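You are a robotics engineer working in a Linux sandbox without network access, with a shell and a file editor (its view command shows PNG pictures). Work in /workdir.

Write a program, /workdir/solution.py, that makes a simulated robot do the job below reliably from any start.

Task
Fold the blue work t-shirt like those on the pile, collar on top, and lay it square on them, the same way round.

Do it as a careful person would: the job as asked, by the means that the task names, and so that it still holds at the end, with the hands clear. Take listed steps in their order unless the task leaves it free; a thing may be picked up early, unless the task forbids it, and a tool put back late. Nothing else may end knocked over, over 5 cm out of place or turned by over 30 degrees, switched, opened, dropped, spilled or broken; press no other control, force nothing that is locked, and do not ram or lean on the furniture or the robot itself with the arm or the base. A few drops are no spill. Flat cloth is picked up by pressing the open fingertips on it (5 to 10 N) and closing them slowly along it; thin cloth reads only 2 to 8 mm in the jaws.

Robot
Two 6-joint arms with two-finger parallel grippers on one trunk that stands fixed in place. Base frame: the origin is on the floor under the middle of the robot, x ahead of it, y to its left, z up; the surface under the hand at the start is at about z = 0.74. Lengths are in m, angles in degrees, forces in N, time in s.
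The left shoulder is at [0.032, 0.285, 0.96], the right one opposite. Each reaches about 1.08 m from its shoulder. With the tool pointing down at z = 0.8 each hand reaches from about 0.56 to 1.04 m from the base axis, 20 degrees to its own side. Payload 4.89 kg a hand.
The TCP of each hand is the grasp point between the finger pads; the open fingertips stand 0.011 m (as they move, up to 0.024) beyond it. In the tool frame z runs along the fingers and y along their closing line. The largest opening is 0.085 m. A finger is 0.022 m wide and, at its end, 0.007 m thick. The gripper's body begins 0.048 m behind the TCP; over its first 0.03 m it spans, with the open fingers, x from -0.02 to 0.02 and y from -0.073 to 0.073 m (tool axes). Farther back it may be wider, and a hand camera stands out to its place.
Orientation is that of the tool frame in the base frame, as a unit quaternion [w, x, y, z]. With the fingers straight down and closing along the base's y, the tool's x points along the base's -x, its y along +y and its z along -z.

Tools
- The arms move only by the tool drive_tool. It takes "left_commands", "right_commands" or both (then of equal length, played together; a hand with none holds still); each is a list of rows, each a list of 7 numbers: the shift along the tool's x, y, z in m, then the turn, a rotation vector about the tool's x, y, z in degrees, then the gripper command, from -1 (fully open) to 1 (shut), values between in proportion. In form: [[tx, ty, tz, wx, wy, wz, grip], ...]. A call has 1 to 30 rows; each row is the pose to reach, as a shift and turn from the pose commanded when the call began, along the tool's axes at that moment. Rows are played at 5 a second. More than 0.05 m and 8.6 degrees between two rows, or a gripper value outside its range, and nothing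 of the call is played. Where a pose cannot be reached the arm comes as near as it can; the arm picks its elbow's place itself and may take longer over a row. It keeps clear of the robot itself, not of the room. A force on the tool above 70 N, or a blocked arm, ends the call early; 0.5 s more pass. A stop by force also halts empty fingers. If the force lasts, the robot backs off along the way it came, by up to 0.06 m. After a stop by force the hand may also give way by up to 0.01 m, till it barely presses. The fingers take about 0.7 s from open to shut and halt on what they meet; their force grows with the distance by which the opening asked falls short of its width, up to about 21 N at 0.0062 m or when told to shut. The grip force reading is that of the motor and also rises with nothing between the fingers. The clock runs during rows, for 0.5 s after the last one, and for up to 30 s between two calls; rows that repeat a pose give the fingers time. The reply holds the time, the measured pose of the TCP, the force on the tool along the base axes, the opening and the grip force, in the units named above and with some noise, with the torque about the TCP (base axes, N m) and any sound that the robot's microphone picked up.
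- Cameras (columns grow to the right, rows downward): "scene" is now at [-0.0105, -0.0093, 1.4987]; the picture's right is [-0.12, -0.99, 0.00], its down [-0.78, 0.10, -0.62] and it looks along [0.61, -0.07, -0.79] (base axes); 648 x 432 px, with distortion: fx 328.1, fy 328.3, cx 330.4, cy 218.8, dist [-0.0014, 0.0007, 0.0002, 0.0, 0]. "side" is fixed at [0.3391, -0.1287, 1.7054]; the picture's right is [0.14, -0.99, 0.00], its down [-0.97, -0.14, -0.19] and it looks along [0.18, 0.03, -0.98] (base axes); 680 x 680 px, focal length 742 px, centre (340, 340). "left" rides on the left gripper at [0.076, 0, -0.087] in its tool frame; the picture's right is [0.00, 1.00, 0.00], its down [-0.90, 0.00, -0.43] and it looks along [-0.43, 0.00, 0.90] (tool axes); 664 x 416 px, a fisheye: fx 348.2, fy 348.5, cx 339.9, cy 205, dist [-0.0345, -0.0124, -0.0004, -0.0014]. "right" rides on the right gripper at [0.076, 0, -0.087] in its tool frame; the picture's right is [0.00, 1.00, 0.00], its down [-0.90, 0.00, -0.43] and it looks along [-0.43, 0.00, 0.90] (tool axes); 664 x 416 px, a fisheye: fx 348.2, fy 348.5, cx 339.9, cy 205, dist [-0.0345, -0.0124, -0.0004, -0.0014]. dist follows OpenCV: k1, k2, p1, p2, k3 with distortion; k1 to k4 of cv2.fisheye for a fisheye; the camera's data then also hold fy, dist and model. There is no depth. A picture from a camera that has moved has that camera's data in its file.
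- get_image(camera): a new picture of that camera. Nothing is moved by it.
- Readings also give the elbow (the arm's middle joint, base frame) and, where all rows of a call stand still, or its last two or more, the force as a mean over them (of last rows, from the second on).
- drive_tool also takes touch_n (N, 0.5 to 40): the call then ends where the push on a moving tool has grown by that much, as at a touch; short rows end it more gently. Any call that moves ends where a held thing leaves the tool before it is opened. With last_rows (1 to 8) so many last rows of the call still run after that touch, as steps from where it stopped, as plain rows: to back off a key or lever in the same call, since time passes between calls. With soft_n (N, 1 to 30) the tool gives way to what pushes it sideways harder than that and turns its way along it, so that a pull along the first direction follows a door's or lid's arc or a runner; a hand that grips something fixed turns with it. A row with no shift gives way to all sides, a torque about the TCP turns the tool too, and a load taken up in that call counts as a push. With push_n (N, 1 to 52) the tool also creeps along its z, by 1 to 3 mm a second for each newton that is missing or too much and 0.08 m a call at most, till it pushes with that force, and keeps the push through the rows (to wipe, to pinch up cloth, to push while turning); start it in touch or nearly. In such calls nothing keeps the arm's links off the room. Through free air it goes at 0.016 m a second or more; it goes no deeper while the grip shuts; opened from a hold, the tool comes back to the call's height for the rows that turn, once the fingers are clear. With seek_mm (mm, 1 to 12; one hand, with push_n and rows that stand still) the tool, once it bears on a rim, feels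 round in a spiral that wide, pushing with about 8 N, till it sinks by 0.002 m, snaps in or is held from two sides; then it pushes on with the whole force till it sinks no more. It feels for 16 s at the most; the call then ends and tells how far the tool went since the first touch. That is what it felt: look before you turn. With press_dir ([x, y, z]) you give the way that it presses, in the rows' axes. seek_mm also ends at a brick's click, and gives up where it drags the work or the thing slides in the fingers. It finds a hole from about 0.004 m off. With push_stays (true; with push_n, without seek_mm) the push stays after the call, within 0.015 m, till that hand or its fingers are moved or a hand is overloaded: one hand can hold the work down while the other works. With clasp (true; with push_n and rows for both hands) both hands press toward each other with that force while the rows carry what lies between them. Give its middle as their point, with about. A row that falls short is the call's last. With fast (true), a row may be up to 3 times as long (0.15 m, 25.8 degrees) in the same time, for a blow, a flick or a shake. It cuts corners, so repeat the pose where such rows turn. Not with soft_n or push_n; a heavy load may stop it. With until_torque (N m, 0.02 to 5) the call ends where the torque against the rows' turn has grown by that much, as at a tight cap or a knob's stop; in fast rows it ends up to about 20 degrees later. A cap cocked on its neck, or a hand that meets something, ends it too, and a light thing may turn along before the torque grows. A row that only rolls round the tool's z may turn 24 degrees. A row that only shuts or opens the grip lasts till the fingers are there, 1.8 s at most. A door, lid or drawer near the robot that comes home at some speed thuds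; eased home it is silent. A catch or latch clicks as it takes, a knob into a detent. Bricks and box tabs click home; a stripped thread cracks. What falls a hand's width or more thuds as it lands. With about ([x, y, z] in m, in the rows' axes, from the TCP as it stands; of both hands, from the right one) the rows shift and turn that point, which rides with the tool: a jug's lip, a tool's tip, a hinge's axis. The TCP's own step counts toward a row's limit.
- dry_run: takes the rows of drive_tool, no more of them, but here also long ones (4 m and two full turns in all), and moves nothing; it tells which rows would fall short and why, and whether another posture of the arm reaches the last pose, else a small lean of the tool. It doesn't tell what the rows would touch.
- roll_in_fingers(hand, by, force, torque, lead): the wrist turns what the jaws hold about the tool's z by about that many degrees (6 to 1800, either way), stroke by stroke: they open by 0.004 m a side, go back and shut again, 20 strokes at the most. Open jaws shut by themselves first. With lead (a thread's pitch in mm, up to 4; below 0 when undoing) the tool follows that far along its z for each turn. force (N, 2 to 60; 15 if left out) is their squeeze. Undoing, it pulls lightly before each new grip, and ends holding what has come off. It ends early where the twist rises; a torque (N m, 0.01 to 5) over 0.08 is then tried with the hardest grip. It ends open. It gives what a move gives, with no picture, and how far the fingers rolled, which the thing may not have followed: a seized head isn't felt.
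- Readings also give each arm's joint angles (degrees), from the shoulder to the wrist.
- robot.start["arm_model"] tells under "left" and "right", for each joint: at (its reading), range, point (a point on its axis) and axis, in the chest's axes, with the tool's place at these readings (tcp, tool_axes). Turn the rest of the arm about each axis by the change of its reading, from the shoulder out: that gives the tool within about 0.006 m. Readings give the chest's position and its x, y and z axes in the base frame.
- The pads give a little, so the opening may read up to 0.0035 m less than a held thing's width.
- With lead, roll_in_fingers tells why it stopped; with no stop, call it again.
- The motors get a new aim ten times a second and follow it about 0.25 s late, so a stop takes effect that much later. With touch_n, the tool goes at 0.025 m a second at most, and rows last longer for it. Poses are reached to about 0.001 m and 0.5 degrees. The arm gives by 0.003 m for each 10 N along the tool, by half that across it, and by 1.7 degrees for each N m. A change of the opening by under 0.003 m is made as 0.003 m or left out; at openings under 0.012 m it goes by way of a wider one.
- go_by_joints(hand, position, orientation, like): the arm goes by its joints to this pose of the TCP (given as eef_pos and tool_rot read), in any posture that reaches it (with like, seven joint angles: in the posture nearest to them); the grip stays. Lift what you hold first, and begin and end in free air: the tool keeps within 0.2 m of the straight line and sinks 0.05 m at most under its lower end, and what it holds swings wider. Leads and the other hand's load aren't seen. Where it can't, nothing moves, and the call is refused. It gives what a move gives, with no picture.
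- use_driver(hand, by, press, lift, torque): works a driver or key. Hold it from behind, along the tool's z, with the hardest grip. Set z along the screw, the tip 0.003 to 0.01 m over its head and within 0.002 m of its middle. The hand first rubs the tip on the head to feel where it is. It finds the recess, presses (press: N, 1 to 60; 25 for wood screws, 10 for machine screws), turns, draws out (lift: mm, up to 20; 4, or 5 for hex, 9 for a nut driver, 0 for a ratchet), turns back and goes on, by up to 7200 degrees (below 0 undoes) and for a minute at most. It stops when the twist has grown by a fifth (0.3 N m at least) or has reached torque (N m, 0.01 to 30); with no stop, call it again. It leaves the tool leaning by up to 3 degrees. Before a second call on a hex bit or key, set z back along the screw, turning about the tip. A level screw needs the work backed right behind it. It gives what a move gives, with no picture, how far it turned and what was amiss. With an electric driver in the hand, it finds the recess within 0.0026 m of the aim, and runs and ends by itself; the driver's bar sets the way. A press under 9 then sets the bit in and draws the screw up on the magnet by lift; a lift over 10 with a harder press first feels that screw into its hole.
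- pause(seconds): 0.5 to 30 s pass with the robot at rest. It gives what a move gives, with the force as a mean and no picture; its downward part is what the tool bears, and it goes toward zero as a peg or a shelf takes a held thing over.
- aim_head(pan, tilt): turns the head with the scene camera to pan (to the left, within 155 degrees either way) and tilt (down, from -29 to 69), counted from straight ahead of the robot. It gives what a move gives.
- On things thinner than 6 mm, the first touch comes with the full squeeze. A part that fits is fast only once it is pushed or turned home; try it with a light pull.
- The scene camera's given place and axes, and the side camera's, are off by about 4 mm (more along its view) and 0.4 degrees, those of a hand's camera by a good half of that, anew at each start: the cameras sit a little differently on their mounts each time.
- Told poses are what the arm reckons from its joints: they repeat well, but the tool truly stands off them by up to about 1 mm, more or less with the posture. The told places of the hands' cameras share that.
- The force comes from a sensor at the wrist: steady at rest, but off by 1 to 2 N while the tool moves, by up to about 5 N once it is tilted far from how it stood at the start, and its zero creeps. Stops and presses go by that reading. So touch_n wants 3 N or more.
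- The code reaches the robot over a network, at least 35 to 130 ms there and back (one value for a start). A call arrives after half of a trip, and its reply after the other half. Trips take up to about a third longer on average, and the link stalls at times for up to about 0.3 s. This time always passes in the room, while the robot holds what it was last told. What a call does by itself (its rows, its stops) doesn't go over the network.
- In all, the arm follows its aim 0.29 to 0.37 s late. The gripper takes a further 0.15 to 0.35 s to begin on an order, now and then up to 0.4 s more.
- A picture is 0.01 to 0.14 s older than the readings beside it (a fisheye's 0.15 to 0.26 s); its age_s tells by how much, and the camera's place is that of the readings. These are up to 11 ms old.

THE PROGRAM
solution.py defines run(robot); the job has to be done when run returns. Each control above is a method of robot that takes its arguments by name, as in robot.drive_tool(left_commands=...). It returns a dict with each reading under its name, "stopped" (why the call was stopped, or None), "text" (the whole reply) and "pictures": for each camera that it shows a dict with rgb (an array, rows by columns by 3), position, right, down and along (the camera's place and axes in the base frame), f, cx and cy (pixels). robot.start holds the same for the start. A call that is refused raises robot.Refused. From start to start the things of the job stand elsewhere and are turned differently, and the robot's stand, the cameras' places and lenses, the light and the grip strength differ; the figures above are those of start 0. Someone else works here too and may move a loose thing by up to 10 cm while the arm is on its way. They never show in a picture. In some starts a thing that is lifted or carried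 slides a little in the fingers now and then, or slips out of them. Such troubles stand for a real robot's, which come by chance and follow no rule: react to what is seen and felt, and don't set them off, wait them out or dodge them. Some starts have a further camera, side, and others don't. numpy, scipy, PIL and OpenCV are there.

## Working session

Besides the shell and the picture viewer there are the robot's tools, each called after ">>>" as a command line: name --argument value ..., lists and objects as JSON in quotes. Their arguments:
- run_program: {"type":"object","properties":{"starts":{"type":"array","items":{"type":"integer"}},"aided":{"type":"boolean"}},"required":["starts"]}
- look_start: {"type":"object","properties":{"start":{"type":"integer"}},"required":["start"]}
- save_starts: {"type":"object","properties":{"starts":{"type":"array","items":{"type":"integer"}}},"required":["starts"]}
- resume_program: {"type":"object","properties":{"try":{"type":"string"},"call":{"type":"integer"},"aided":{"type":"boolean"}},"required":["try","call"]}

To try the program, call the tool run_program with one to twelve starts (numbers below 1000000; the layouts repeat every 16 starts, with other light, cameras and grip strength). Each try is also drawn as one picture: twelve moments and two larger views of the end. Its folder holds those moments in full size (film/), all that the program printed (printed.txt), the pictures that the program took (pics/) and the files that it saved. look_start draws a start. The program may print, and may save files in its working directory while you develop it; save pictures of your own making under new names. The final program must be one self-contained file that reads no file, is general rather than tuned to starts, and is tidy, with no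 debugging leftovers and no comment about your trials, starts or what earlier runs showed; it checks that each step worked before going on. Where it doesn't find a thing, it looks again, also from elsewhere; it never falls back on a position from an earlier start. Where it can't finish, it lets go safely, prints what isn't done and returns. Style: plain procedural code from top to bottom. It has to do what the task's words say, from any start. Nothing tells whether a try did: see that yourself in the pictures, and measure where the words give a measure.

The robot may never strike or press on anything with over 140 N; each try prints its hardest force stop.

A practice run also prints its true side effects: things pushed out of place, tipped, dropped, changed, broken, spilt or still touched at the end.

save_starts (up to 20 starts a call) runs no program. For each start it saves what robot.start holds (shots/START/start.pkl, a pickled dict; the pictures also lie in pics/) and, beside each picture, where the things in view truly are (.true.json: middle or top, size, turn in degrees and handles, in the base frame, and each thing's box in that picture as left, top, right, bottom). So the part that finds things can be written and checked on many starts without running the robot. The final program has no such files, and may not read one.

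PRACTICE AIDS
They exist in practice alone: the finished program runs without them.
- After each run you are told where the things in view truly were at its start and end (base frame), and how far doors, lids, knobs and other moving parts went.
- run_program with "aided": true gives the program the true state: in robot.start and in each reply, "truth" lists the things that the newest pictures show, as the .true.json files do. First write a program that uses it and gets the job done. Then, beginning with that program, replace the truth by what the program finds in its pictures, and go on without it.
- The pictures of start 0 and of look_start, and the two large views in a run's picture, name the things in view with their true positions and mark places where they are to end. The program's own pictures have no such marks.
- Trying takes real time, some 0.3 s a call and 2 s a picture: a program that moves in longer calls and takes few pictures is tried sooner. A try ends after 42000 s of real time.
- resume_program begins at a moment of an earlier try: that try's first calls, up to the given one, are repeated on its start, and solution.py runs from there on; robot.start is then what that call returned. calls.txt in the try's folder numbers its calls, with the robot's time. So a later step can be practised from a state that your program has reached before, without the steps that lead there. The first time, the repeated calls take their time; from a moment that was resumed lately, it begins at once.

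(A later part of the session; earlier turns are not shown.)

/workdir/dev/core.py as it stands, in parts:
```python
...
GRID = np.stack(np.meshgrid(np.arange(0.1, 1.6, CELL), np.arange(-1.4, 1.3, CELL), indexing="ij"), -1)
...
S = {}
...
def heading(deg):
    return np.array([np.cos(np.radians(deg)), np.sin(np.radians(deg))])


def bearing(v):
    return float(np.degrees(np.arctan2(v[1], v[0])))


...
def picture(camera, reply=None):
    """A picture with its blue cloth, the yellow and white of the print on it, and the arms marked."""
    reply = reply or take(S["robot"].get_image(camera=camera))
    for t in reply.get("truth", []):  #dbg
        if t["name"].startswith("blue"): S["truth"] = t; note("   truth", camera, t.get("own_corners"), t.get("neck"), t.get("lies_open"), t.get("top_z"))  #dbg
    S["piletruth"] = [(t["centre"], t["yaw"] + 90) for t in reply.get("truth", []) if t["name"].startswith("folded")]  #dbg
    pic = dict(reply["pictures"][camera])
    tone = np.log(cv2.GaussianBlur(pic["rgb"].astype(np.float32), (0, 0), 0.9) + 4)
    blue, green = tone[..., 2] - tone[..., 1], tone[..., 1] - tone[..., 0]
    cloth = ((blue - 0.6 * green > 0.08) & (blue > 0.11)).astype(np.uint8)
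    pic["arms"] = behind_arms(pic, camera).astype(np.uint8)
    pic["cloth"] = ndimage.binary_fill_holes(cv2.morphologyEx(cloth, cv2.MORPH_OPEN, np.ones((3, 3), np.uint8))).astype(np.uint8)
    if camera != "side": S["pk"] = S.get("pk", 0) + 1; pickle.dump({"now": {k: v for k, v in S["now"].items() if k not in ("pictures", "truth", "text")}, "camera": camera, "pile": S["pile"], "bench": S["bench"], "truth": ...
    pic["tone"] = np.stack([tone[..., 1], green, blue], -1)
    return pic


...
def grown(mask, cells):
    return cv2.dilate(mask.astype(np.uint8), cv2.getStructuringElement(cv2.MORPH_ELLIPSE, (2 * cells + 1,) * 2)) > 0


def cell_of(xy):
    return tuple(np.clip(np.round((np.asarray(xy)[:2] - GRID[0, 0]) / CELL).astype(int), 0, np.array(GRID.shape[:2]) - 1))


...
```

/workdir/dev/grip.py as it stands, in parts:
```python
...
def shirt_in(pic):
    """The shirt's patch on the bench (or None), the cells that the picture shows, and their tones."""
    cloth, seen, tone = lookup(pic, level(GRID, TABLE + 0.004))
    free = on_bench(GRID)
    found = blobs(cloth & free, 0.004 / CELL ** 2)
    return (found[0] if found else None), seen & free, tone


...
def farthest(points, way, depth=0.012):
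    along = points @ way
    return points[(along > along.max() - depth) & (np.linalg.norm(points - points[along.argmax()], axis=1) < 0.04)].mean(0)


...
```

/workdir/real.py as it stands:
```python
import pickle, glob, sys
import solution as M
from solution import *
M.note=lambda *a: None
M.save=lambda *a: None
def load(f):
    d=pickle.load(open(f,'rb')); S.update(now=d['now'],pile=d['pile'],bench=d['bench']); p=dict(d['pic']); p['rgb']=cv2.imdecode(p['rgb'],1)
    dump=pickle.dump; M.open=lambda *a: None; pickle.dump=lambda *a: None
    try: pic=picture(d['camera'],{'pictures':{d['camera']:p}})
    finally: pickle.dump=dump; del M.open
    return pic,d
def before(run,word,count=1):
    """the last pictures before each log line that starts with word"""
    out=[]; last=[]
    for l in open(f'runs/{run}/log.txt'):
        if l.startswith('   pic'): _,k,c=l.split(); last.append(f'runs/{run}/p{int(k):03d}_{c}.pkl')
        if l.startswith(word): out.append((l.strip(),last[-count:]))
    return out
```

View /workdir/v/m0.png

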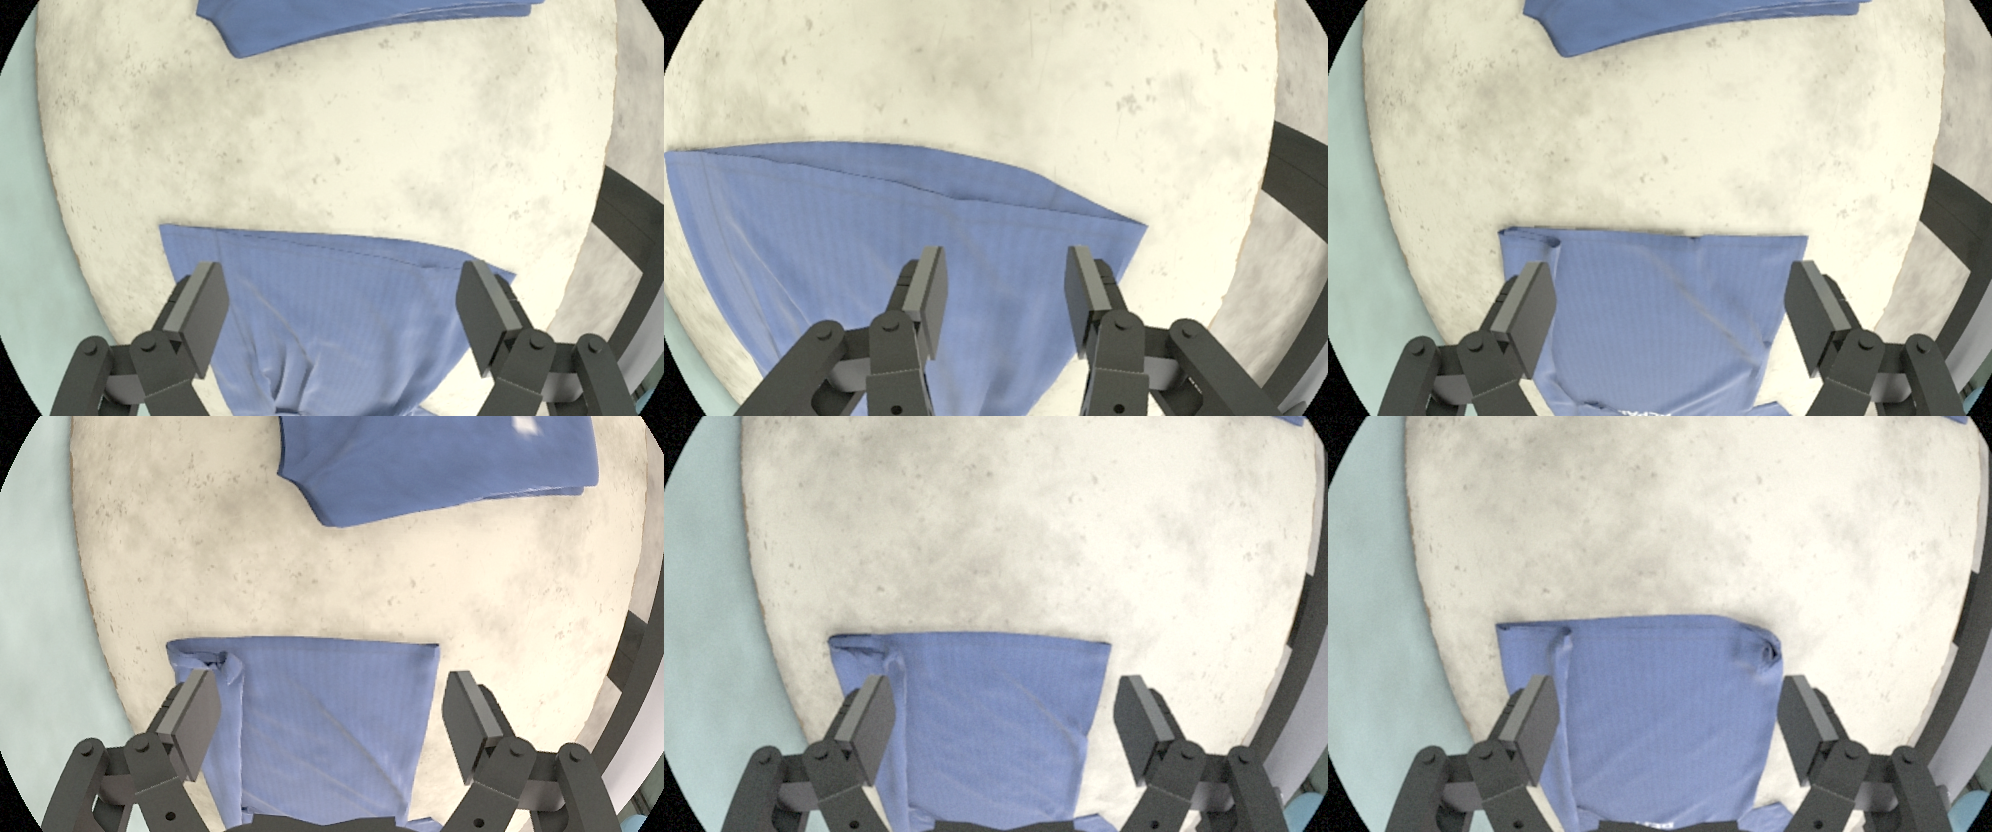

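```bash
cd /workdir && export OMP_NUM_THREADS=1 OPENBLAS_NUM_THREADS=1 && cat > t36.py <<'E'
from real import *
run=sys.argv[1]
for d_ in sorted(glob.glob(f'runs/{run}_start*')):
  r=d_[5:]
  for l,fs in before(r,'side [',2):
    pl,_=load(fs[0]); pic,d=load(fs[1]); cloth,seen,_=shirt_in(pic); top,seen2,_=shirt_in(pl)
    corner=farthest(GRID[cloth],heading(-135),0.004); t=d['truth']
    H=np.array(min(t['own_corners'][:2],key=lambda p:p[0])[:2]); Sv=np.array(min(t['own_corners'][2:],key=lambda p:p[0])[:2])
    tip=farthest(GRID[top & (GRID[..., 0] > S["bench"]["front"] + 0.008)], heading(-185), 0.004)
    fit=np.array(eval(l[5:l.index(']')+1]))
    print(r[4:],'corner err',np.round(1000*(corner-H)),'hidden',int(grown(~seen,2)[cell_of(H)]),'tip err',np.round(1000*(tip-Sv)),int(grown(~seen2,2)[cell_of(Sv)]),'neck',np.round(1000*(fit[:2]-t['neck'][:2])),'true ang %.1f'%(bearing(H-fit[:2])+19.42),fit[2],l[l.index('faults')+6:-6])
E
python3 t36.py 032
```

```text
start48 corner err [9. 1.] hidden 0 tip err [-18. -17.] 0 neck [-21.  13.] true ang -89.0 -88.338  [0.623, -0.144, 0.19, 0.166, 0.8] face True
start48 corner err [8. 2.] hidden 0 tip err [-14. -20.] 0 neck [ 0. 11.] true ang -88.8 -88.275  [0.412, 0.062, 0.283, 0.172, 0.36] face False
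start50 corner err [8. 0.] hidden 0 tip err [-11. -22.] 0 neck [ 7. 17.] true ang -89.8 -89.173  [0.0, 0.039, 0.103, 0.083, 1.0] face False
start50 corner err [3. 4.] hidden 0 tip err [-13. -23.] 0 neck [-1. 13.] true ang -90.2 -90.154  [0.173, -0.038, 0.33, -0.015, 0.56] face True
start50 corner err [-4. -2.] hidden 0 tip err [-17. -19.] 0 neck [ 9. 14.] true ang -89.1 -89.39  [0.067, -0.806, 0.074, 0.061, 1.84] face False
start50 corner err [7. 2.] hidden 0 tip err [ -8. -23.] 0 neck [-4. 18.] true ang -87.8 -87.33  [0.0, -0.567, 0.367, 0.267, 0.84] face True
start50 corner err [-3. -4.] hidden 0 tip err [-10. -23.] 0 neck [-5. 21.] true ang -90.0 -90.06  [0.628, -0.01, 0.186, -0.006, 0.68] face False
start51 corner err [4. 6.] hidden 0 tip err [28. 22.] 0 neck [ 1. 15.] true ang -93.1 -92.959  [1.072, -0.419, 0.278, -0.296, 0.2] face True
start51 corner err [-1.  5.] hidden 0 tip err [38. 17.] 0 neck [ 2. 17.] true ang -89.4 -89.667  [0.0, 0.342, 0.319, 0.033, 0.44] face False
start51 corner err [-16.  10.] hidden 0 tip err [35. 24.] 0 neck [-7. 15.] true ang -87.4 -88.811  [0.0, -0.348, 0.379, 0.119, 0.48] face True
start51 corner err [-17.   3.] hidden 0 tip err [-21. -14.] 0 neck [ 4. 16.] true ang -90.1 -91.451  [0.376, 0.373, 0.38, -0.145, 0.52] face False
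start52 corner err [1. 8.] hidden 0 tip err [ -2. -11.] 0 neck [-5. 12.] true ang -90.6 -90.771  [0.308, -0.296, 0.426, -0.077, 0.52] face True
start52 corner err [6. 6.] hidden 0 tip err [-16. -22.] 0 neck [-1. 11.] true ang -90.9 -90.584  [0.343, -0.07, 0.241, -0.058, 0.16] face False
start54 corner err [4. 2.] hidden 0 tip err [-14. -24.] 0 neck [-7. 14.] true ang -87.3 -87.021  [0.0, -0.07, 0.131, 0.298, 1.52] face False
start54 corner err [ 6. -1.] hidden 0 tip err [-13. -18.] 0 neck [-7. 11.] true ang -89.1 -88.6  [0.073, -0.09, 0.266, 0.14, 0.92] face True
start54 corner err [-6.  3.] hidden 0 tip err [-18. -21.] 0 neck [ 0. 12.] true ang -88.1 -88.581  [0.0, 0.258, 0.355, 0.142, 0.8] face False
start55 corner err [-2.  9.] hidden 0 tip err [ -7. -22.] 0 neck [3. 2.] true ang -87.1 -87.417  [0.0, -0.729, 0.124, 0.258, 1.4] face False
start55 corner err [2. 6.] hidden 0 tip err [-16. -21.] 0 neck [-15.  12.] true ang -88.8 -88.8  [0.0, -0.513, 0.224, 0.12, 0.68] face True
start55 corner err [-10.   6.] hidden 0 tip err [-15. -17.] 0 neck [-2. 13.] true ang -87.7 -88.681  [0.0, 0.011, 0.384, 0.132, 0.44] face False
start56 corner err [-148. -571.] hidden 1 tip err [-7. 19.] 1 neck [242. 572.] true ang 192.6 -99.578  [2.418, -2.819, 2.826, -0.958, 2.96] face False
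start56 corner err [2. 6.] hidden 0 tip err [-16. -18.] 0 neck [ 0. 17.] true ang -89.7 -89.664  [0.0, -0.759, 0.137, 0.034, 0.56] face False
start56 corner err [-4.  2.] hidden 0 tip err [-16. -21.] 0 neck [-11.  17.] true ang -86.3 -86.705  [0.0, -1.048, 0.257, 0.329, 1.12] face True
start56 corner err [-8.  4.] hidden 0 tip err [-17. -18.] 0 neck [-6. 20.] true ang -84.2 -84.819  [0.521, -0.064, 0.301, 0.518, 2.2] face False
start56 corner err [-29.  16.] hidden 0 tip err [-16. -19.] 0 neck [-13.  15.] true ang -85.3 -88.015  [0.0, -0.998, 0.648, 0.199, 0.68] face True
start57 corner err [6. 4.] hidden 0 tip err [-14. -20.] 0 neck [-6. 12.] true ang -89.0 -88.569  [0.0, -0.375, 0.048, 0.143, 1.28] face False
start57 corner err [-5.  9.] hidden 0 tip err [-16. -23.] 0 neck [-8. 10.] true ang -89.1 -89.773  [0.0, -0.388, 0.36, 0.023, 0.36] face True
start57 corner err [-18.   7.] hidden 0 tip err [-21. -14.] 0 neck [12. 11.] true ang -90.6 -92.069  [0.149, 0.217, 0.529, -0.207, 0.52] face False
start59 corner err [3. 5.] hidden 0 tip err [-16. -22.] 0 neck [-4. 12.] true ang -83.6 -83.474  [0.0, -0.32, 0.024, 0.653, 3.48] face True
start59 corner err [4. 2.] hidden 0 tip err [-19. -22.] 0 neck [-1. 10.] true ang -91.3 -91.001  [0.287, -0.015, 0.208, -0.1, 0.4] face False
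start60 corner err [-11.   5.] hidden 0 tip err [-21. -14.] 0 neck [-13.   7.] true ang -91.5 -92.499  [0.0, -0.947, 0.318, -0.25, 1.76] face True
start60 corner err [ 39. -15.] hidden 1 tip err [-11. -22.] 0 neck [5. 7.] true ang -93.5 -90.029  [0.208, -0.985, 0.652, -0.003, 0.32] face False
start60 corner err [-25. -22.] hidden 0 tip err [ -5. -22.] 0 neck [16. 14.] true ang -81.5 -83.519  [0.0, -4.385, 0.352, 0.648, 1.6] face False
start61 corner err [7. 4.] hidden 0 tip err [-17. -20.] 0 neck [-6. 13.] true ang -89.3 -88.81  [0.0, -0.972, 0.224, 0.119, 1.04] face False
start61 corner err [5. 5.] hidden 0 tip err [-16. -20.] 0 neck [-12.  12.] true ang -87.6 -87.359  [0.0, -0.869, 0.227, 0.264, 0.8] face True
start61 corner err [-33.  -1.] hidden 0 tip err [-68.  10.] 0 neck [-174.  -43.] true ang -74.8 -77.968  [1.08, -4.487, 2.674, 1.203, 4.68] face True
start62 corner err [4. 2.] hidden 0 tip err [-14. -20.] 0 neck [ 4. 16.] true ang -88.5 -88.252  [0.0, -0.472, 0.079, 0.175, 1.52] face False
start62 corner err [-2.  8.] hidden 0 tip err [-14. -20.] 0 neck [-3. 14.] true ang -88.8 -89.138  [0.0, -0.222, 0.26, 0.086, 0.68] face True
start62 corner err [-11.   6.] hidden 0 tip err [-18. -19.] 0 neck [ 0. 16.] true ang -88.6 -89.646  [0.054, 0.273, 0.268, 0.035, 0.48] face False
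```

```bash
cd /workdir && for k in 50 61; do grep -B7 -A2 "stopped in row 3" runs/032_start$k/log.txt | grep -v "truth\|pic " | cut -c1-200; echo; done; for k in 48 51 52 54 55 56 57 59 60 62; do grep -v "truth\|pic \|>>" runs/032_start$k/log.txt | grep -B9 "^side \[" | grep -B2 "^hanging" | grep "^t=" | awk -v k=$k '{printf "%s ", $0; if (NR%2==0) print ""}' | sed -E 's/real=[0-9]+//g; s/ [lr] \[[^]]*\]//g' | sed "s/^/$k /"; done; grep -l "left the tool" runs/0{24,26,31}_*/log.txt | while read f; do echo $f; grep -B1 -A2 "left the tool" $f | cut -c1-170; done | head -70
```

```text
t=48.7 n=6 real=33 | l [0.651 0.42  0.851] F[-0.2, 0.9, -0.2] w=0.0038 | r [ 0.463 -0.042  0.882] F[0.9, -0.3, -0.2] w=0.0451
target right [0.463, -0.042] [1.0, 0.0] 0.1 -> [0.443, -0.007] [0.974, 0.228]
t=50.6 n=5 real=33 | l [0.651 0.42  0.851] F[-0.1, 0.8, -0.1] w=0.0038 | r [ 0.461 -0.003  0.765] F[-2.2, -1.0, 10.1] w=0.0409
t=51.8 n=2 real=23 | l [0.651 0.42  0.851] F[-0.5, 0.6, 0.2] w=0.0038 | r [ 0.462 -0.002  0.767] F[0.7, -2.3, 13.3] w=0.0091
t=54.9 n=12 real=58 | l [0.501 0.216 1.4  ] F[0.1, 0.5, -1.2] w=0.0038 | r [ 0.503 -0.218  1.393] F[0.5, 0.6, -1.4] w=0.0038
   >> stopped in row 3 (left hand): the force on the tool changed by as much as was asked; the commanded pose now lies on the row's line, as far along as the tool got
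t=57.8 n=11 real=47 | l [0.501 0.262 1.4  ] F[0.0, -2.1, -0.2] w=0.0038 | r [ 0.503 -0.263  1.396] F[0.0, 2.3, -0.2] w=0.0046
--
t=71.7 n=9 real=36 | l [0.507 0.16  0.882] F[0.5, 0.9, -0.3] w=0.0448 | r [ 0.965 -0.203  1.05 ] F[0.5, -1.0, -0.3] w=0.0038
target left [0.507, 0.16] [1.0, 0.0] 0.1 -> [0.499, 0.152] [0.994, 0.109]
t=73.6 n=5 real=27 | l [0.518 0.153 0.765] F[-2.0, 1.1, 9.7] w=0.0403 | r [ 0.965 -0.203  1.05 ] F[0.5, -0.2, 0.1] w=0.0038
t=75.5 n=2 real=29 | l [0.517 0.153 0.766] F[1.9, -0.3, 12.2] w=0.0046 | r [ 0.965 -0.203  1.05 ] F[0.4, -0.5, -0.1] w=0.0038
t=79.0 n=13 real=54 | l [0.505 0.461 1.397] F[0.4, -0.3, -1.1] w=0.0046 | r [ 0.5   -0.276  1.399] F[0.6, 1.3, -1.2] w=0.0038
   >> stopped in row 3 (right hand): the force on the tool changed by as much as was asked; the commanded pose now lies on the row's line, as far along as the tool got
t=82.0 n=3 real=45 | l [0.501 0.507 1.4  ] F[-0.2, -3.7, -0.3] w=0.0035 | r [ 0.5   -0.318  1.4  ] F[0.7, 4.6, -1.0] w=0.0035
--
target left [0.676, 0.434] [-0.345, -0.939] 0 -> [0.675, 0.431] [-0.345, -0.939]
target right [0.665, -0.214] [0.003, 1.0] 0 -> [0.665, -0.223] [0.003, 1.0]
t=191.0 n=5 real=28 | l [0.671 0.417 0.765] F[-0.8, 1.2, 7.1] w=0.0403 | r [ 0.666 -0.209  0.765] F[-0.5, -1.1, 7.9] w=0.0399
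t=192.8 n=2 real=64 | l [0.671 0.418 0.766] F[2.2, 0.8, 10.0] w=0.0053 | r [ 0.666 -0.209  0.767] F[-0.4, -0.1, 13.5] w=0.0053
t=196.4 n=14 real=97 | l [0.505 0.352 1.447] F[0.1, 0.1, -1.2] w=0.0032 | r [ 0.502 -0.276  1.346] F[1.0, 0.7, -1.4] w=0.0046
   >> stopped in row 3 (right hand): the held thing left the tool; the commanded pose is now the measured one
t=197.9 n=3 real=33 | l [0.499 0.37  1.45 ] F[-0.2, 0.7, -0.9] w=0.0032 | r [ 0.5   -0.297  1.35 ] F[0.5, 0.4, -0.6] w=0.0
t=198.9 n=1 real=22 | l [0.499 0.37  1.45 ] F[0.1, 0.1, -1.3] w=0.0032 | r [ 0.5   -0.297  1.35 ] F[0.5, 0.2, 0.2] w=0.0
--
t=256.2 n=9 real=55 | l [0.879 0.365 0.904] F[0.1, 0.3, 0.2] w=0.0035 | r [0.494 0.104 0.885] F[-0.3, -0.7, 0.4] w=0.0448
target right [0.493, 0.102] [1.0, 0.0] 0.1 -> [0.48, 0.093] [1.0, -0.009]
t=258.1 n=5 real=39 | l [0.879 0.365 0.904] F[0.2, 0.2, 0.0] w=0.0035 | r [0.499 0.092 0.765] F[-0.5, -1.1, 9.9] w=0.0399
t=259.9 n=2 real=43 | l [0.879 0.365 0.904] F[0.0, 0.7, 0.7] w=0.0035 | r [0.499 0.094 0.767] F[1.1, 0.4, 13.0] w=0.0046
t=263.3 n=13 real=78 | l [0.5   0.258 1.4  ] F[0.4, 0.3, -0.4] w=0.0035 | r [ 0.503 -0.256  1.395] F[0.5, 0.8, -0.9] w=0.0046
   >> stopped in row 3 (left hand): the force on the tool changed by as much as was asked; the commanded pose now lies on the row's line, as far along as the tool got
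t=266.0 n=9 real=53 | l [0.501 0.299 1.4  ] F[0.4, -2.6, -0.9] w=0.0035 | r [ 0.503 -0.297  1.396] F[0.8, 3.7, -1.3] w=0.0038

target left [0.639, 0.493] [-0.298, -0.954] 0 -> [0.641, 0.499] [-0.298, -0.954]
target right [0.66, -0.154] [-0.046, 0.999] 0 -> [0.66, -0.154] [-0.046, 0.999]
t=196.4 n=5 real=24 | l [0.637 0.486 0.764] F[-0.4, -0.9, 6.6] w=0.0404 | r [ 0.66  -0.141  0.765] F[-1.8, -0.6, 7.2] w=0.0412
t=198.4 n=2 real=64 | l [0.638 0.485 0.766] F[2.0, -0.3, 9.1] w=0.0052 | r [ 0.66  -0.14   0.766] F[-0.4, 0.0, 11.0] w=0.0036
t=202.0 n=14 real=97 | l [0.507 0.412 1.448] F[0.1, -0.3, -0.5] w=0.004 | r [ 0.5   -0.21   1.346] F[-1.1, 0.3, -0.4] w=0.0032
   >> stopped in row 3 (left hand): the held thing left the tool; the commanded pose is now the measured one
t=203.5 n=3 real=34 | l [0.5   0.432 1.45 ] F[0.2, -0.5, 0.0] w=0.0 | r [ 0.5   -0.235  1.35 ] F[-0.3, 0.0, -1.0] w=0.0032
t=204.4 n=1 real=30 | l [0.5   0.432 1.45 ] F[0.4, -0.3, 0.0] w=0.0 | r [ 0.5   -0.234  1.35 ] F[-1.0, 0.1, -0.8] w=0.0032
--
t=263.0 n=10 real=45 | l [ 0.468 -0.038  0.884] F[0.3, 0.8, -0.4] w=0.0449 | r [ 0.819 -0.17   0.889] F[-0.4, 0.6, -0.2] w=0.0036
target left [0.469, -0.038] [1.0, 0.0] 0.1 -> [0.461, -0.055] [0.935, 0.356]
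t=265.1 n=6 real=35 | l [ 0.479 -0.05   0.764] F[-0.8, 1.0, 8.0] w=0.0404 | r [ 0.819 -0.17   0.889] F[-0.3, 0.3, -0.4] w=0.0036
t=266.9 n=2 real=37 | l [ 0.479 -0.049  0.766] F[0.7, -0.5, 11.7] w=0.0044 | r [ 0.819 -0.17   0.889] F[-0.5, 0.4, -0.4] w=0.0036
t=270.1 n=12 real=56 | l [0.503 0.204 1.395] F[0.1, -0.2, -0.6] w=0.0023 | r [ 0.5   -0.205  1.4  ] F[-0.4, 1.4, -0.5] w=0.0036
   >> stopped in row 3 (right hand): the force on the tool changed by as much as was asked; the commanded pose now lies on the row's line, as far along as the tool got
t=272.4 n=11 real=36 | l [0.503 0.235 1.396] F[0.0, -3.5, -0.7] w=0.0023 | r [ 0.501 -0.236  1.399] F[-0.2, 4.2, -0.4] w=0.0032

48 t=104.4 n=15  | F[-1.1, -1.1, -1.0] w=0.0042 | F[-0.4, 0.6, -1.1] w=0.0027 t=105.5 n=2  | F[-0.5, -3.2, -0.8] w=0.0042 | F[0.7, 3.7, -0.6] w=0.0027 
48 t=130.8 n=14  | F[-0.1, 0.5, -2.0] w=0.0034 | F[0.1, 0.6, -0.7] w=0.0042 t=132.1 n=3  | F[-0.6, -4.1, -2.1] w=0.0034 | F[0.5, 4.3, -0.1] w=0.0042 
51 t=112.0 n=15  | F[-0.5, -0.8, -0.3] w=0.0044 | F[-0.5, 1.2, -0.9] w=0.0021 t=113.1 n=2  | F[-0.8, -3.3, -1.0] w=0.0044 | F[-0.7, 3.2, -1.1] w=0.0021 
51 t=138.9 n=14  | F[-0.6, -0.8, -0.1] w=0.0039 | F[-0.6, 1.0, -1.3] w=0.0037 t=140.1 n=2  | F[-0.1, -1.4, -0.5] w=0.0039 | F[-0.4, 1.9, -1.3] w=0.0037 
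51 t=161.4 n=13  | F[-0.3, -0.5, 0.6] w=0.0032 | F[-1.4, 1.2, -1.2] w=0.0028 t=162.6 n=2  | F[-0.8, -2.7, 0.1] w=0.0032 | F[-1.1, 3.4, -0.9] w=0.0028 
51 t=183.8 n=14  | F[-0.3, 0.1, 0.3] w=0.0028 | F[-0.8, 1.2, -1.2] w=0.0048 t=185.2 n=3  | F[-0.6, -3.3, -0.4] w=0.0028 | F[-1.5, 4.2, -0.1] w=0.0048 
52 t=110.5 n=15  | F[0.4, -0.6, -0.7] w=0.0046 | F[0.1, 0.2, -1.8] w=0.0023 t=111.9 n=3  | F[0.6, -3.6, -0.2] w=0.0046 | F[0.3, 2.5, -1.4] w=0.0023 
52 t=137.1 n=14  | F[0.3, 0.2, -0.9] w=0.0042 | F[0.1, 0.3, -0.7] w=0.003 t=138.4 n=3  | F[0.2, -3.1, -1.6] w=0.0046 | F[0.7, 3.3, -0.5] w=0.003 
54 t=105.5 n=15  | F[0.2, -1.4, -0.4] w=0.0028 | F[0.0, 0.4, -1.1] w=0.0036 t=106.7 n=2  | F[-0.2, -4.0, -0.4] w=0.0028 | F[-0.2, 3.1, -0.2] w=0.0036 
54 t=130.8 n=13  | F[-0.2, -0.5, -0.8] w=0.004 | F[-0.2, 0.0, -0.7] w=0.0024 t=132.1 n=3  | F[0.2, -3.6, 0.2] w=0.004 | F[-0.2, 3.3, -0.6] w=0.0024 
54 t=154.7 n=14  | F[0.2, -1.0, -1.0] w=0.004 | F[-0.1, 0.1, -1.2] w=0.004 t=156.1 n=3  | F[-0.2, -5.3, -0.7] w=0.004 | F[-0.4, 5.0, 0.0] w=0.004 
55 t=177.0 n=16  | F[-1.2, -2.8, -2.0] w=0.0036 | F[0.2, 2.4, -1.1] w=0.0043 t=177.9 n=1  | F[-0.9, -2.3, -1.8] w=0.0036 | F[0.9, 3.7, -0.6] w=0.0043 
55 t=203.4 n=13  | F[-0.8, -0.4, -1.1] w=0.0029 | F[0.0, 1.4, -1.3] w=0.0023 t=205.1 n=3  | F[-1.2, -2.5, -1.5] w=0.0029 | F[-0.1, 3.5, -1.0] w=0.0023 
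55 t=227.8 n=14  | F[-0.9, -0.1, -1.8] w=0.004 | F[0.3, 1.0, -1.4] w=0.004 t=229.2 n=3  | F[-1.5, -5.2, -2.1] w=0.004 | F[0.5, 6.2, -0.1] w=0.004 
56 t=182.1 n=15  | F[0.3, -1.3, -1.3] w=0.0029 | F[-0.5, 0.8, -0.6] w=0.0036 t=183.2 n=2  | F[-0.1, -1.5, -0.8] w=0.0029 | F[-0.6, 2.3, -1.5] w=0.0036 
56 t=320.6 n=15  | F[0.2, -2.2, -1.5] w=0.0023 | F[0.1, 1.9, -1.0] w=0.0036 t=321.8 n=2  | F[0.3, -3.1, -1.6] w=0.0023 | F[0.1, 2.5, -1.4] w=0.0036 
56 t=347.3 n=14  | F[0.4, -0.6, -1.3] w=0.0036 | F[0.3, 0.2, -1.9] w=0.0029 t=348.4 n=2  | F[0.2, -2.1, -1.3] w=0.0036 | F[0.3, 2.4, -1.6] w=0.0029 
56 t=369.2 n=14  | F[-0.5, -1.0, -0.8] w=0.0031 | F[0.4, 0.6, -1.2] w=0.0044 t=370.6 n=3  | F[0.7, -4.2, -1.4] w=0.0031 | F[0.2, 3.1, -1.0] w=0.0044 
56 t=392.1 n=14  | F[0.4, -0.7, -1.3] w=0.0023 | F[0.9, -0.3, -2.0] w=0.0021 t=393.4 n=3  | F[0.5, -4.1, -1.1] w=0.0023 | F[0.1, 3.1, -1.5] w=0.0021 
57 t=166.3 n=16  | F[0.5, -1.3, -1.1] w=0.004 | F[0.2, 1.5, -0.9] w=0.0032 t=167.4 n=2  | F[-0.4, -4.3, -1.0] w=0.004 | F[-0.3, 4.3, -0.6] w=0.0032 
57 t=192.1 n=13  | F[0.3, 0.5, -1.0] w=0.0023 | F[-0.4, 0.6, -0.1] w=0.0021 t=193.3 n=3  | F[0.7, -1.8, -1.5] w=0.0023 | F[-0.5, 2.1, -0.2] w=0.0021 
57 t=213.7 n=14  | F[0.6, 0.5, -1.1] w=0.0044 | F[-0.1, 0.5, -1.1] w=0.0027 t=215.0 n=3  | F[0.5, -3.0, -1.1] w=0.0044 | F[0.2, 3.6, -0.1] w=0.0027 
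59 t=108.9 n=14  | F[-0.1, -2.8, -0.6] w=0.0044 | F[-0.2, 3.1, -1.1] w=0.002 t=109.9 n=1  | F[-0.4, -2.8, -1.3] w=0.0044 | F[-0.6, 2.9, -1.0] w=0.002 
59 t=135.7 n=14  | F[0.0, -0.5, -1.5] w=0.0036 | F[0.0, 0.7, -0.7] w=0.004 t=137.3 n=3  | F[-0.4, -4.6, -1.9] w=0.0036 | F[-0.1, 4.9, 0.1] w=0.004 
60 t=104.8 n=15  | F[-0.5, -0.9, -1.6] w=0.0036 | F[1.1, 1.4, -0.5] w=0.002 t=105.9 n=2  | F[0.1, -0.4, -2.0] w=0.0036 | F[0.6, 0.9, -0.5] w=0.002 
60 t=130.8 n=15  | F[0.1, -0.3, -2.0] w=0.0036 | F[0.7, 1.5, -0.3] w=0.0024 t=131.9 n=2  | F[-0.7, -1.8, -2.3] w=0.0036 | F[0.8, 1.8, -0.1] w=0.0024 
60 t=247.3 n=15  | F[0.1, -2.1, -1.8] w=0.002 | F[-0.2, 3.0, -0.2] w=0.0024 t=248.2 n=1  | F[-0.1, -2.3, -1.8] w=0.002 | F[0.7, 3.3, 0.4] w=0.0024 
62 t=144.2 n=15  | F[0.0, -1.8, -0.7] w=0.0035 | F[0.6, 3.6, -0.1] w=0.0035 t=145.1 n=1  | F[0.3, -0.9, -1.3] w=0.0035 | F[0.7, 3.2, -0.3] w=0.0035 
62 t=170.0 n=14  | F[-0.1, 0.6, -0.6] w=0.004 | F[0.5, 1.2, -0.7] w=0.0024 t=171.3 n=3  | F[0.2, -1.3, -0.8] w=0.004 | F[0.8, 2.4, 0.2] w=0.0024 
62 t=193.0 n=15  | F[0.3, -0.1, -1.1] w=0.0035 | F[0.1, 2.2, -0.3] w=0.004 t=194.3 n=3  | F[0.2, -2.3, -1.5] w=0.0035 | F[0.7, 3.2, 0.3] w=0.004 
runs/024_start23/log.txt
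t=358.4 n=12 real=33 | l [0.42  0.62  1.049] F[0.9, 0.6, -0.2] w=0.0452 | r [ 0.611 -0.728  0.766] F[-1.5, 5.2, 6.3] w=0.0816
   >> stopped in row 3 (right hand): the held thing left the tool; the commanded pose is now the measured one
t=359.5 n=5 real=3 | l [0.42 0.62 1.05] F[0.8, -0.4, 0.3] w=0.0452 | r [ 0.619 -0.699  0.811] F[-1.5, -0.6, -0.9] w=0.0804
t=360.8 n=3 real=1 | l [0.42 0.62 1.05] F[0.7, 0.4, 0.0] w=0.0452 | r [ 0.622 -0.691  0.917] F[-1.2, -0.5, -1.2] w=0.0804
runs/024_start25/log.txt
t=279.9 n=13 real=33 | l [0.503 0.3   1.406] F[0.3, -1.3, -1.5] w=0.0045 | r [ 0.5   -0.303  1.391] F[0.2, 0.8, -0.9] w=0.0025
   >> stopped in row 3 (left hand): the held thing left the tool; the commanded pose is now the measured one
t=282.1 n=7 real=36 | l [0.503 0.342 1.407] F[0.1, -0.8, -0.1] w=0.0 | r [ 0.5   -0.344  1.391] F[-0.1, -0.3, -1.7] w=0.0025
t=285.9 n=4 real=48 | l [0.5   0.42  1.408] F[-0.4, -0.6, -0.7] w=0.0 | r [ 0.5   -0.42   1.391] F[0.1, 0.1, -1.4] w=0.0025
runs/026_start32/log.txt
t=121.2 n=2 real=31 | l [0.527 0.247 0.766] F[-1.2, -1.9, 16.3] w=0.0056 | r [ 0.46  -0.194  0.766] F[-0.3, 2.2, 8.6] w=0.0043
   >> stopped in row 4 (left hand): the held thing left the tool; the commanded pose is now the measured one
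t=122.4 n=11 real=20 | l [0.52  0.24  0.962] F[0.4, 0.3, -0.1] w=0.0 | r [ 0.473 -0.202  0.963] F[0.3, 0.4, -0.7] w=0.004
t=125.3 n=10 real=42 | l [0.499 0.222 1.401] F[0.2, -0.3, 0.2] w=0.0 | r [ 0.499 -0.223  1.401] F[0.2, 0.2, -2.0] w=0.004
runs/026_start33/log.txt
t=16.9 n=2 real=64 | l [0.42 0.62 1.05] F[0.2, 0.5, 0.4] w=0.0451 | r [0.478 0.052 0.768] F[-4.1, -4.4, 25.0] w=0.0115
   >> stopped in row 3 (right hand): the held thing left the tool; the commanded pose is now the measured one
t=18.2 n=14 real=26 | l [0.42  0.62  1.049] F[0.2, -0.2, 0.3] w=0.0451 | r [0.478 0.051 0.93 ] F[-0.8, 0.1, 0.2] w=0.0
t=22.1 n=15 real=15 | l [0.42 0.62 1.05] F[0.0, 0.0, 0.8] w=0.0451 | r [0.55  0.199 1.56 ] F[-2.1, 0.8, -0.9] w=0.0
runs/026_start46/log.txt
t=397.8 n=16 real=22 | l [0.42 0.62 1.05] F[-0.5, -0.4, -0.9] w=0.0448 | r [ 0.688 -0.426  0.765] F[0.2, 4.1, 8.2] w=0.0816
   >> stopped in row 3 (right hand): the held thing left the tool; the commanded pose is now the measured one
t=399.0 n=5 real=3 | l [0.42  0.62  1.051] F[-0.8, 0.4, 0.0] w=0.0448 | r [ 0.681 -0.396  0.81 ] F[1.8, -1.4, 1.0] w=0.0804
t=400.3 n=3 real=1 | l [0.42  0.62  1.051] F[-0.2, -0.1, -0.1] w=0.0448 | r [ 0.679 -0.389  0.916] F[2.0, -1.7, 1.1] w=0.0804
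runs/031_start52/log.txt
t=154.2 n=14 real=70 | l [0.652 0.426 1.446] F[0.1, -0.6, -0.9] w=0.0034 | r [ 0.648 -0.19   1.346] F[-0.1, 0.1, -0.7] w=0.0042
   >> stopped in row 3 (right hand): the held thing left the tool; the commanded pose is now the measured one
t=155.8 n=3 real=24 | l [0.648 0.447 1.45 ] F[0.8, 0.0, -1.5] w=0.0034 | r [ 0.648 -0.213  1.351] F[-0.2, -0.1, -0.3] w=0.0015
t=156.7 n=1 real=15 | l [0.648 0.446 1.45 ] F[0.4, -0.1, -1.2] w=0.0034 | r [ 0.648 -0.213  1.35 ] F[-0.2, -0.7, -0.3] w=0.0
--
t=490.2 n=16 real=22 | l [0.42  0.62  1.049] F[-0.2, -0.1, 0.6] w=0.0452 | r [ 0.778 -0.252  0.764] F[-1.5, 3.0, 5.7] w=0.0825
   >> stopped in row 3 (right hand): the held thing left the tool; the commanded pose is now the measured one
t=491.3 n=5 real=3 | l [0.42  0.62  1.049] F[0.0, -0.2, -0.2] w=0.0452 | r [ 0.771 -0.222  0.811] F[0.1, -1.8, -0.1] w=0.0802
t=492.6 n=3 real=1 | l [0.42  0.62  1.049] F[0.1, 0.3, 0.1] w=0.0452 | r [ 0.768 -0.215  0.917] F[0.1, -1.5, -0.1] w=0.0802
runs/031_start53/log.txt
t=16.9 n=2 real=55 | l [0.42  0.619 1.05 ] F[0.0, 0.0, 0.4] w=0.0452 | r [0.425 0.004 0.765] F[-0.7, -2.5, 23.3] w=0.0248
   >> stopped in row 4 (right hand): the held thing left the tool; the commanded pose is now the measured one
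t=18.2 n=14 real=28 | l [0.42  0.619 1.05 ] F[-0.5, 0.1, 0.1] w=0.0452 | r [0.428 0.002 0.988] F[-0.5, 0.1, -0.8] w=0.0
t=21.6 n=13 real=20 | l [0.42 0.62 1.05] F[-0.5, 0.1, 0.2] w=0.0452 | r [0.549 0.004 1.56 ] F[1.6, -3.4, -0.8] w=0.0
runs/031_start57/log.txt
t=373.6 n=16 real=4 | l [0.419 0.621 1.05 ] F[0.7, 1.1, 0.5] w=0.0447 | r [ 0.649 -0.412  0.768] F[-2.9, 7.6, 12.4] w=0.0844
   >> stopped in row 3 (right hand): the held thing left the tool; the commanded pose is now the measured one
t=374.8 n=5 real=1 | l [0.42 0.62 1.05] F[0.6, 0.9, 0.2] w=0.0447 | r [ 0.655 -0.383  0.817] F[-1.9, -0.5, -0.5] w=0.0792
t=376.0 n=3 real=1 | l [0.42 0.62 1.05] F[1.1, 0.4, -0.1] w=0.0447 | r [ 0.657 -0.374  0.917] F[-1.9, 0.6, -1.3] w=0.0792
runs/031_start60/log.txt
t=379.8 n=13 real=3 | l [0.42 0.62 1.05] F[-0.5, 0.6, -1.3] w=0.0448 | r [ 0.713 -0.321  0.765] F[-1.8, 4.9, 10.2] w=0.0824
   >> stopped in row 3 (right hand): the held thing left the tool; the commanded pose is now the measured one
t=381.0 n=5 real=1 | l [0.42 0.62 1.05] F[-0.4, 0.6, -1.2] w=0.0448 | r [ 0.706 -0.29   0.802] F[0.5, -0.4, 1.5] w=0.0792
t=383.3 n=3 real=1 | l [0.42 0.62 1.05] F[-0.3, 0.5, -0.9] w=0.0448 | r [ 0.703 -0.282  0.916] F[1.1, -0.4, 1.2] w=0.0792
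runs/031_start62/log.txt
t=359.9 n=16 real=3 | l [0.42  0.621 1.051] F[-0.2, 0.7, -0.5] w=0.0451 | r [ 0.685 -0.424  0.768] F[-2.2, 8.7, 12.6] w=0.0832
   >> stopped in row 3 (right hand): the held thing left the tool; the commanded pose is now the measured one
t=361.0 n=5 real=1 | l [0.42  0.62  1.051] F[-0.3, 1.1, -0.1] w=0.0451 | r [ 0.677 -0.397  0.818] F[-0.1, 0.6, -1.0] w=0.0803
t=362.3 n=3 real=1 | l [0.42  0.62  1.051] F[-0.6, 1.0, -0.1] w=0.0451 | r [ 0.674 -0.388  0.916] F[0.2, 1.1, -0.4] w=0.0803
```

```bash
cd /workdir && export OMP_NUM_THREADS=1 OPENBLAS_NUM_THREADS=1 && cat centre.py; python3 centre.py 032; for k in 48 50 51 52 54 55 57 59 62; do echo $k $(grep "^far \[" runs/032_start$k/log.txt | tail -1) $(grep "^collar" runs/032_start$k/log.txt); done
```

```text
import sys,re,glob,ast,numpy as np
for d in sorted(sum([glob.glob(f'runs/{r}_start*') for r in sys.argv[1:]],[])):
    tr=None; sides=[]
    for l in open(d+'/log.txt'):
        if l.startswith('   truth'):
            m=re.match(r'\s+truth \w+ (\[\[.*\]\]) (\[.*?\]) (\S+) (\S+)',l)
            if m: tr=(np.array(ast.literal_eval(m[1])),np.array(ast.literal_eval(m[2])),m[4])
        if l.startswith('strip side'): sides.append([b for a,b in ast.literal_eval(l[l.index('['):])])
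        if tr and (l.startswith('strip [') or l.startswith('side')):
            f=np.array(ast.literal_eval(l[l.index('['):l.index(']')+1])); a=np.radians(f[2]); t=np.array([np.cos(a),np.sin(a)]); o=np.array([-t[1],t[0]])
            rel=lambda p:(np.array([(p[:2]-f[:2])@o,(p[:2]-f[:2])@t])*1000).round().astype(int).tolist()
            if l.startswith('side'): last=rel(tr[1]); continue
            print(d[-7:],'side neck',last,'| strip neck',rel(tr[1]),[rel(p) for p in tr[0]],l[l.index('length'):].strip()); print('      ',*sides[-2:],sep='\n       ')
start48 side neck [0, 11] | strip neck [-8, 13] [[26, 668], [-59, 681], [67, 162], [-63, 132]] length 0.687 width 0.278
      
       [0.122, 0.122, 0.124, 0.123, 0.121, 0.132, 0.132, 0.132, 0.132]
       [-0.156, -0.153, -0.152, -0.152, -0.153, -0.149, -0.148, -0.149, -0.148]
start50 side neck [5, 21] | strip neck [5, 30] [[37, 669], [-82, 667], [41, 159], [-77, 155]] length 0.692 width 0.275
      
       [0.128, 0.135, 0.137, 0.137, 0.136, 0.131, 0.133, 0.134, 0.137]
       [-0.141, -0.141, -0.143, -0.142, -0.142, -0.142, -0.138, -0.136, -0.132]
start51 side neck [-4, 16] | strip neck [4, 19] [[44, 683], [-42, 681], [38, 172], [-64, 153]] length 0.683 width 0.27
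      
       [0.12, 0.129, 0.128, 0.126, 0.125, 0.122, 0.122, 0.123, 0.125]
       [-0.153, -0.152, -0.149, -0.148, -0.147, -0.146, -0.141, -0.139, -0.136]
start52 side neck [1, 11] | strip neck [-4, 15] [[41, 683], [-59, 683], [72, 152], [-74, 148]] length 0.684 width 0.275
      
       [0.119, 0.122, 0.123, 0.124, 0.125, 0.132, 0.134, 0.136, 0.139]
       [-0.148, -0.147, -0.148, -0.148, -0.148, -0.146, -0.148, -0.146, -0.144]
start54 side neck [0, 12] | strip neck [4, 17] [[28, 670], [-69, 683], [42, 159], [-74, 142]] length 0.681 width 0.276
      
       [0.137, 0.137, 0.136, 0.134, 0.132, 0.133, 0.137, 0.137, 0.135]
       [-0.139, -0.143, -0.142, -0.142, -0.141, -0.141, -0.137, -0.137, -0.135]
start55 side neck [2, 13] | strip neck [0, 17] [[39, 666], [-56, 674], [53, 152], [-66, 137]] length 0.678 width 0.27
      
       [0.112, 0.117, 0.114, 0.11, 0.109, 0.113, 0.113, 0.113, 0.113]
       [-0.161, -0.16, -0.158, -0.155, -0.152, -0.152, -0.157, -0.156, -0.155]
start57 side neck [-12, 11] | strip neck [6, 18] [[41, 678], [-49, 679], [31, 148], [-75, 148]] length 0.678 width 0.275
      
       [0.138, 0.139, 0.139, 0.139, 0.138, 0.146, 0.149, 0.151, 0.152]
       [-0.149, -0.141, -0.138, -0.135, -0.134, -0.126, -0.126, -0.123, -0.122]
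start59 side neck [1, 10] | strip neck [14, 14] [[35, 676], [-44, 667], [60, 135], [-77, 146]] length 0.674 width 0.275
      
       [0.119, 0.119, 0.12, 0.119, 0.119, 0.126, 0.126, 0.126, 0.126]
       [-0.156, -0.154, -0.154, -0.154, -0.152, -0.152, -0.15, -0.151, -0.15]
start62 side neck [0, 16] | strip neck [0, 19] [[41, 678], [-65, 683], [51, 149], [-80, 148]] length 0.685 width 0.273
      
       [0.126, 0.138, 0.138, 0.136, 0.135, 0.135, 0.135, 0.135, 0.135]
       [-0.139, -0.136, -0.137, -0.135, -0.136, -0.14, -0.139, -0.138, -0.137]
48 far [0.145, 0.143, 0.139, 0.137, 0.136, 0.131, 0.135, 0.135, 0.133] collar [0.024, 0.18] 0.71406275
50 far [0.135, 0.137, 0.134, 0.133, 0.131, 0.127, 0.121, 0.125] collar [-0.004, 0.194] 0.585016
51 far [0.123, 0.123, 0.123, 0.124, 0.125, 0.125, 0.124, 0.124] collar [-0.003, 0.184] 0.8790167
52 far [0.137, 0.137, 0.137, 0.136, 0.136, 0.136, 0.139, 0.139, 0.137] collar [0.001, 0.161] 0.6488671
54 far [0.135, 0.134, 0.129, 0.126, 0.125, 0.123, 0.117, 0.117, 0.117] collar [0.009, 0.188] 0.81737924
55 far [0.137, 0.14, 0.135, 0.132, 0.13, 0.131, 0.126, 0.126] collar [0.001, 0.195] 0.9222614
57 far [0.129, 0.134, 0.136, 0.132, 0.134, 0.136, 0.148, 0.149, 0.149] collar [0.001, 0.196] 0.768976
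59 far [0.127, 0.127, 0.128, 0.128, 0.129, 0.13, 0.132, 0.133] collar [0.022, 0.182] 0.8260769
62 far [0.138, 0.14, 0.137, 0.133, 0.133, 0.134, 0.125, 0.124] collar [-0.003, 0.192] 0.6555188
```

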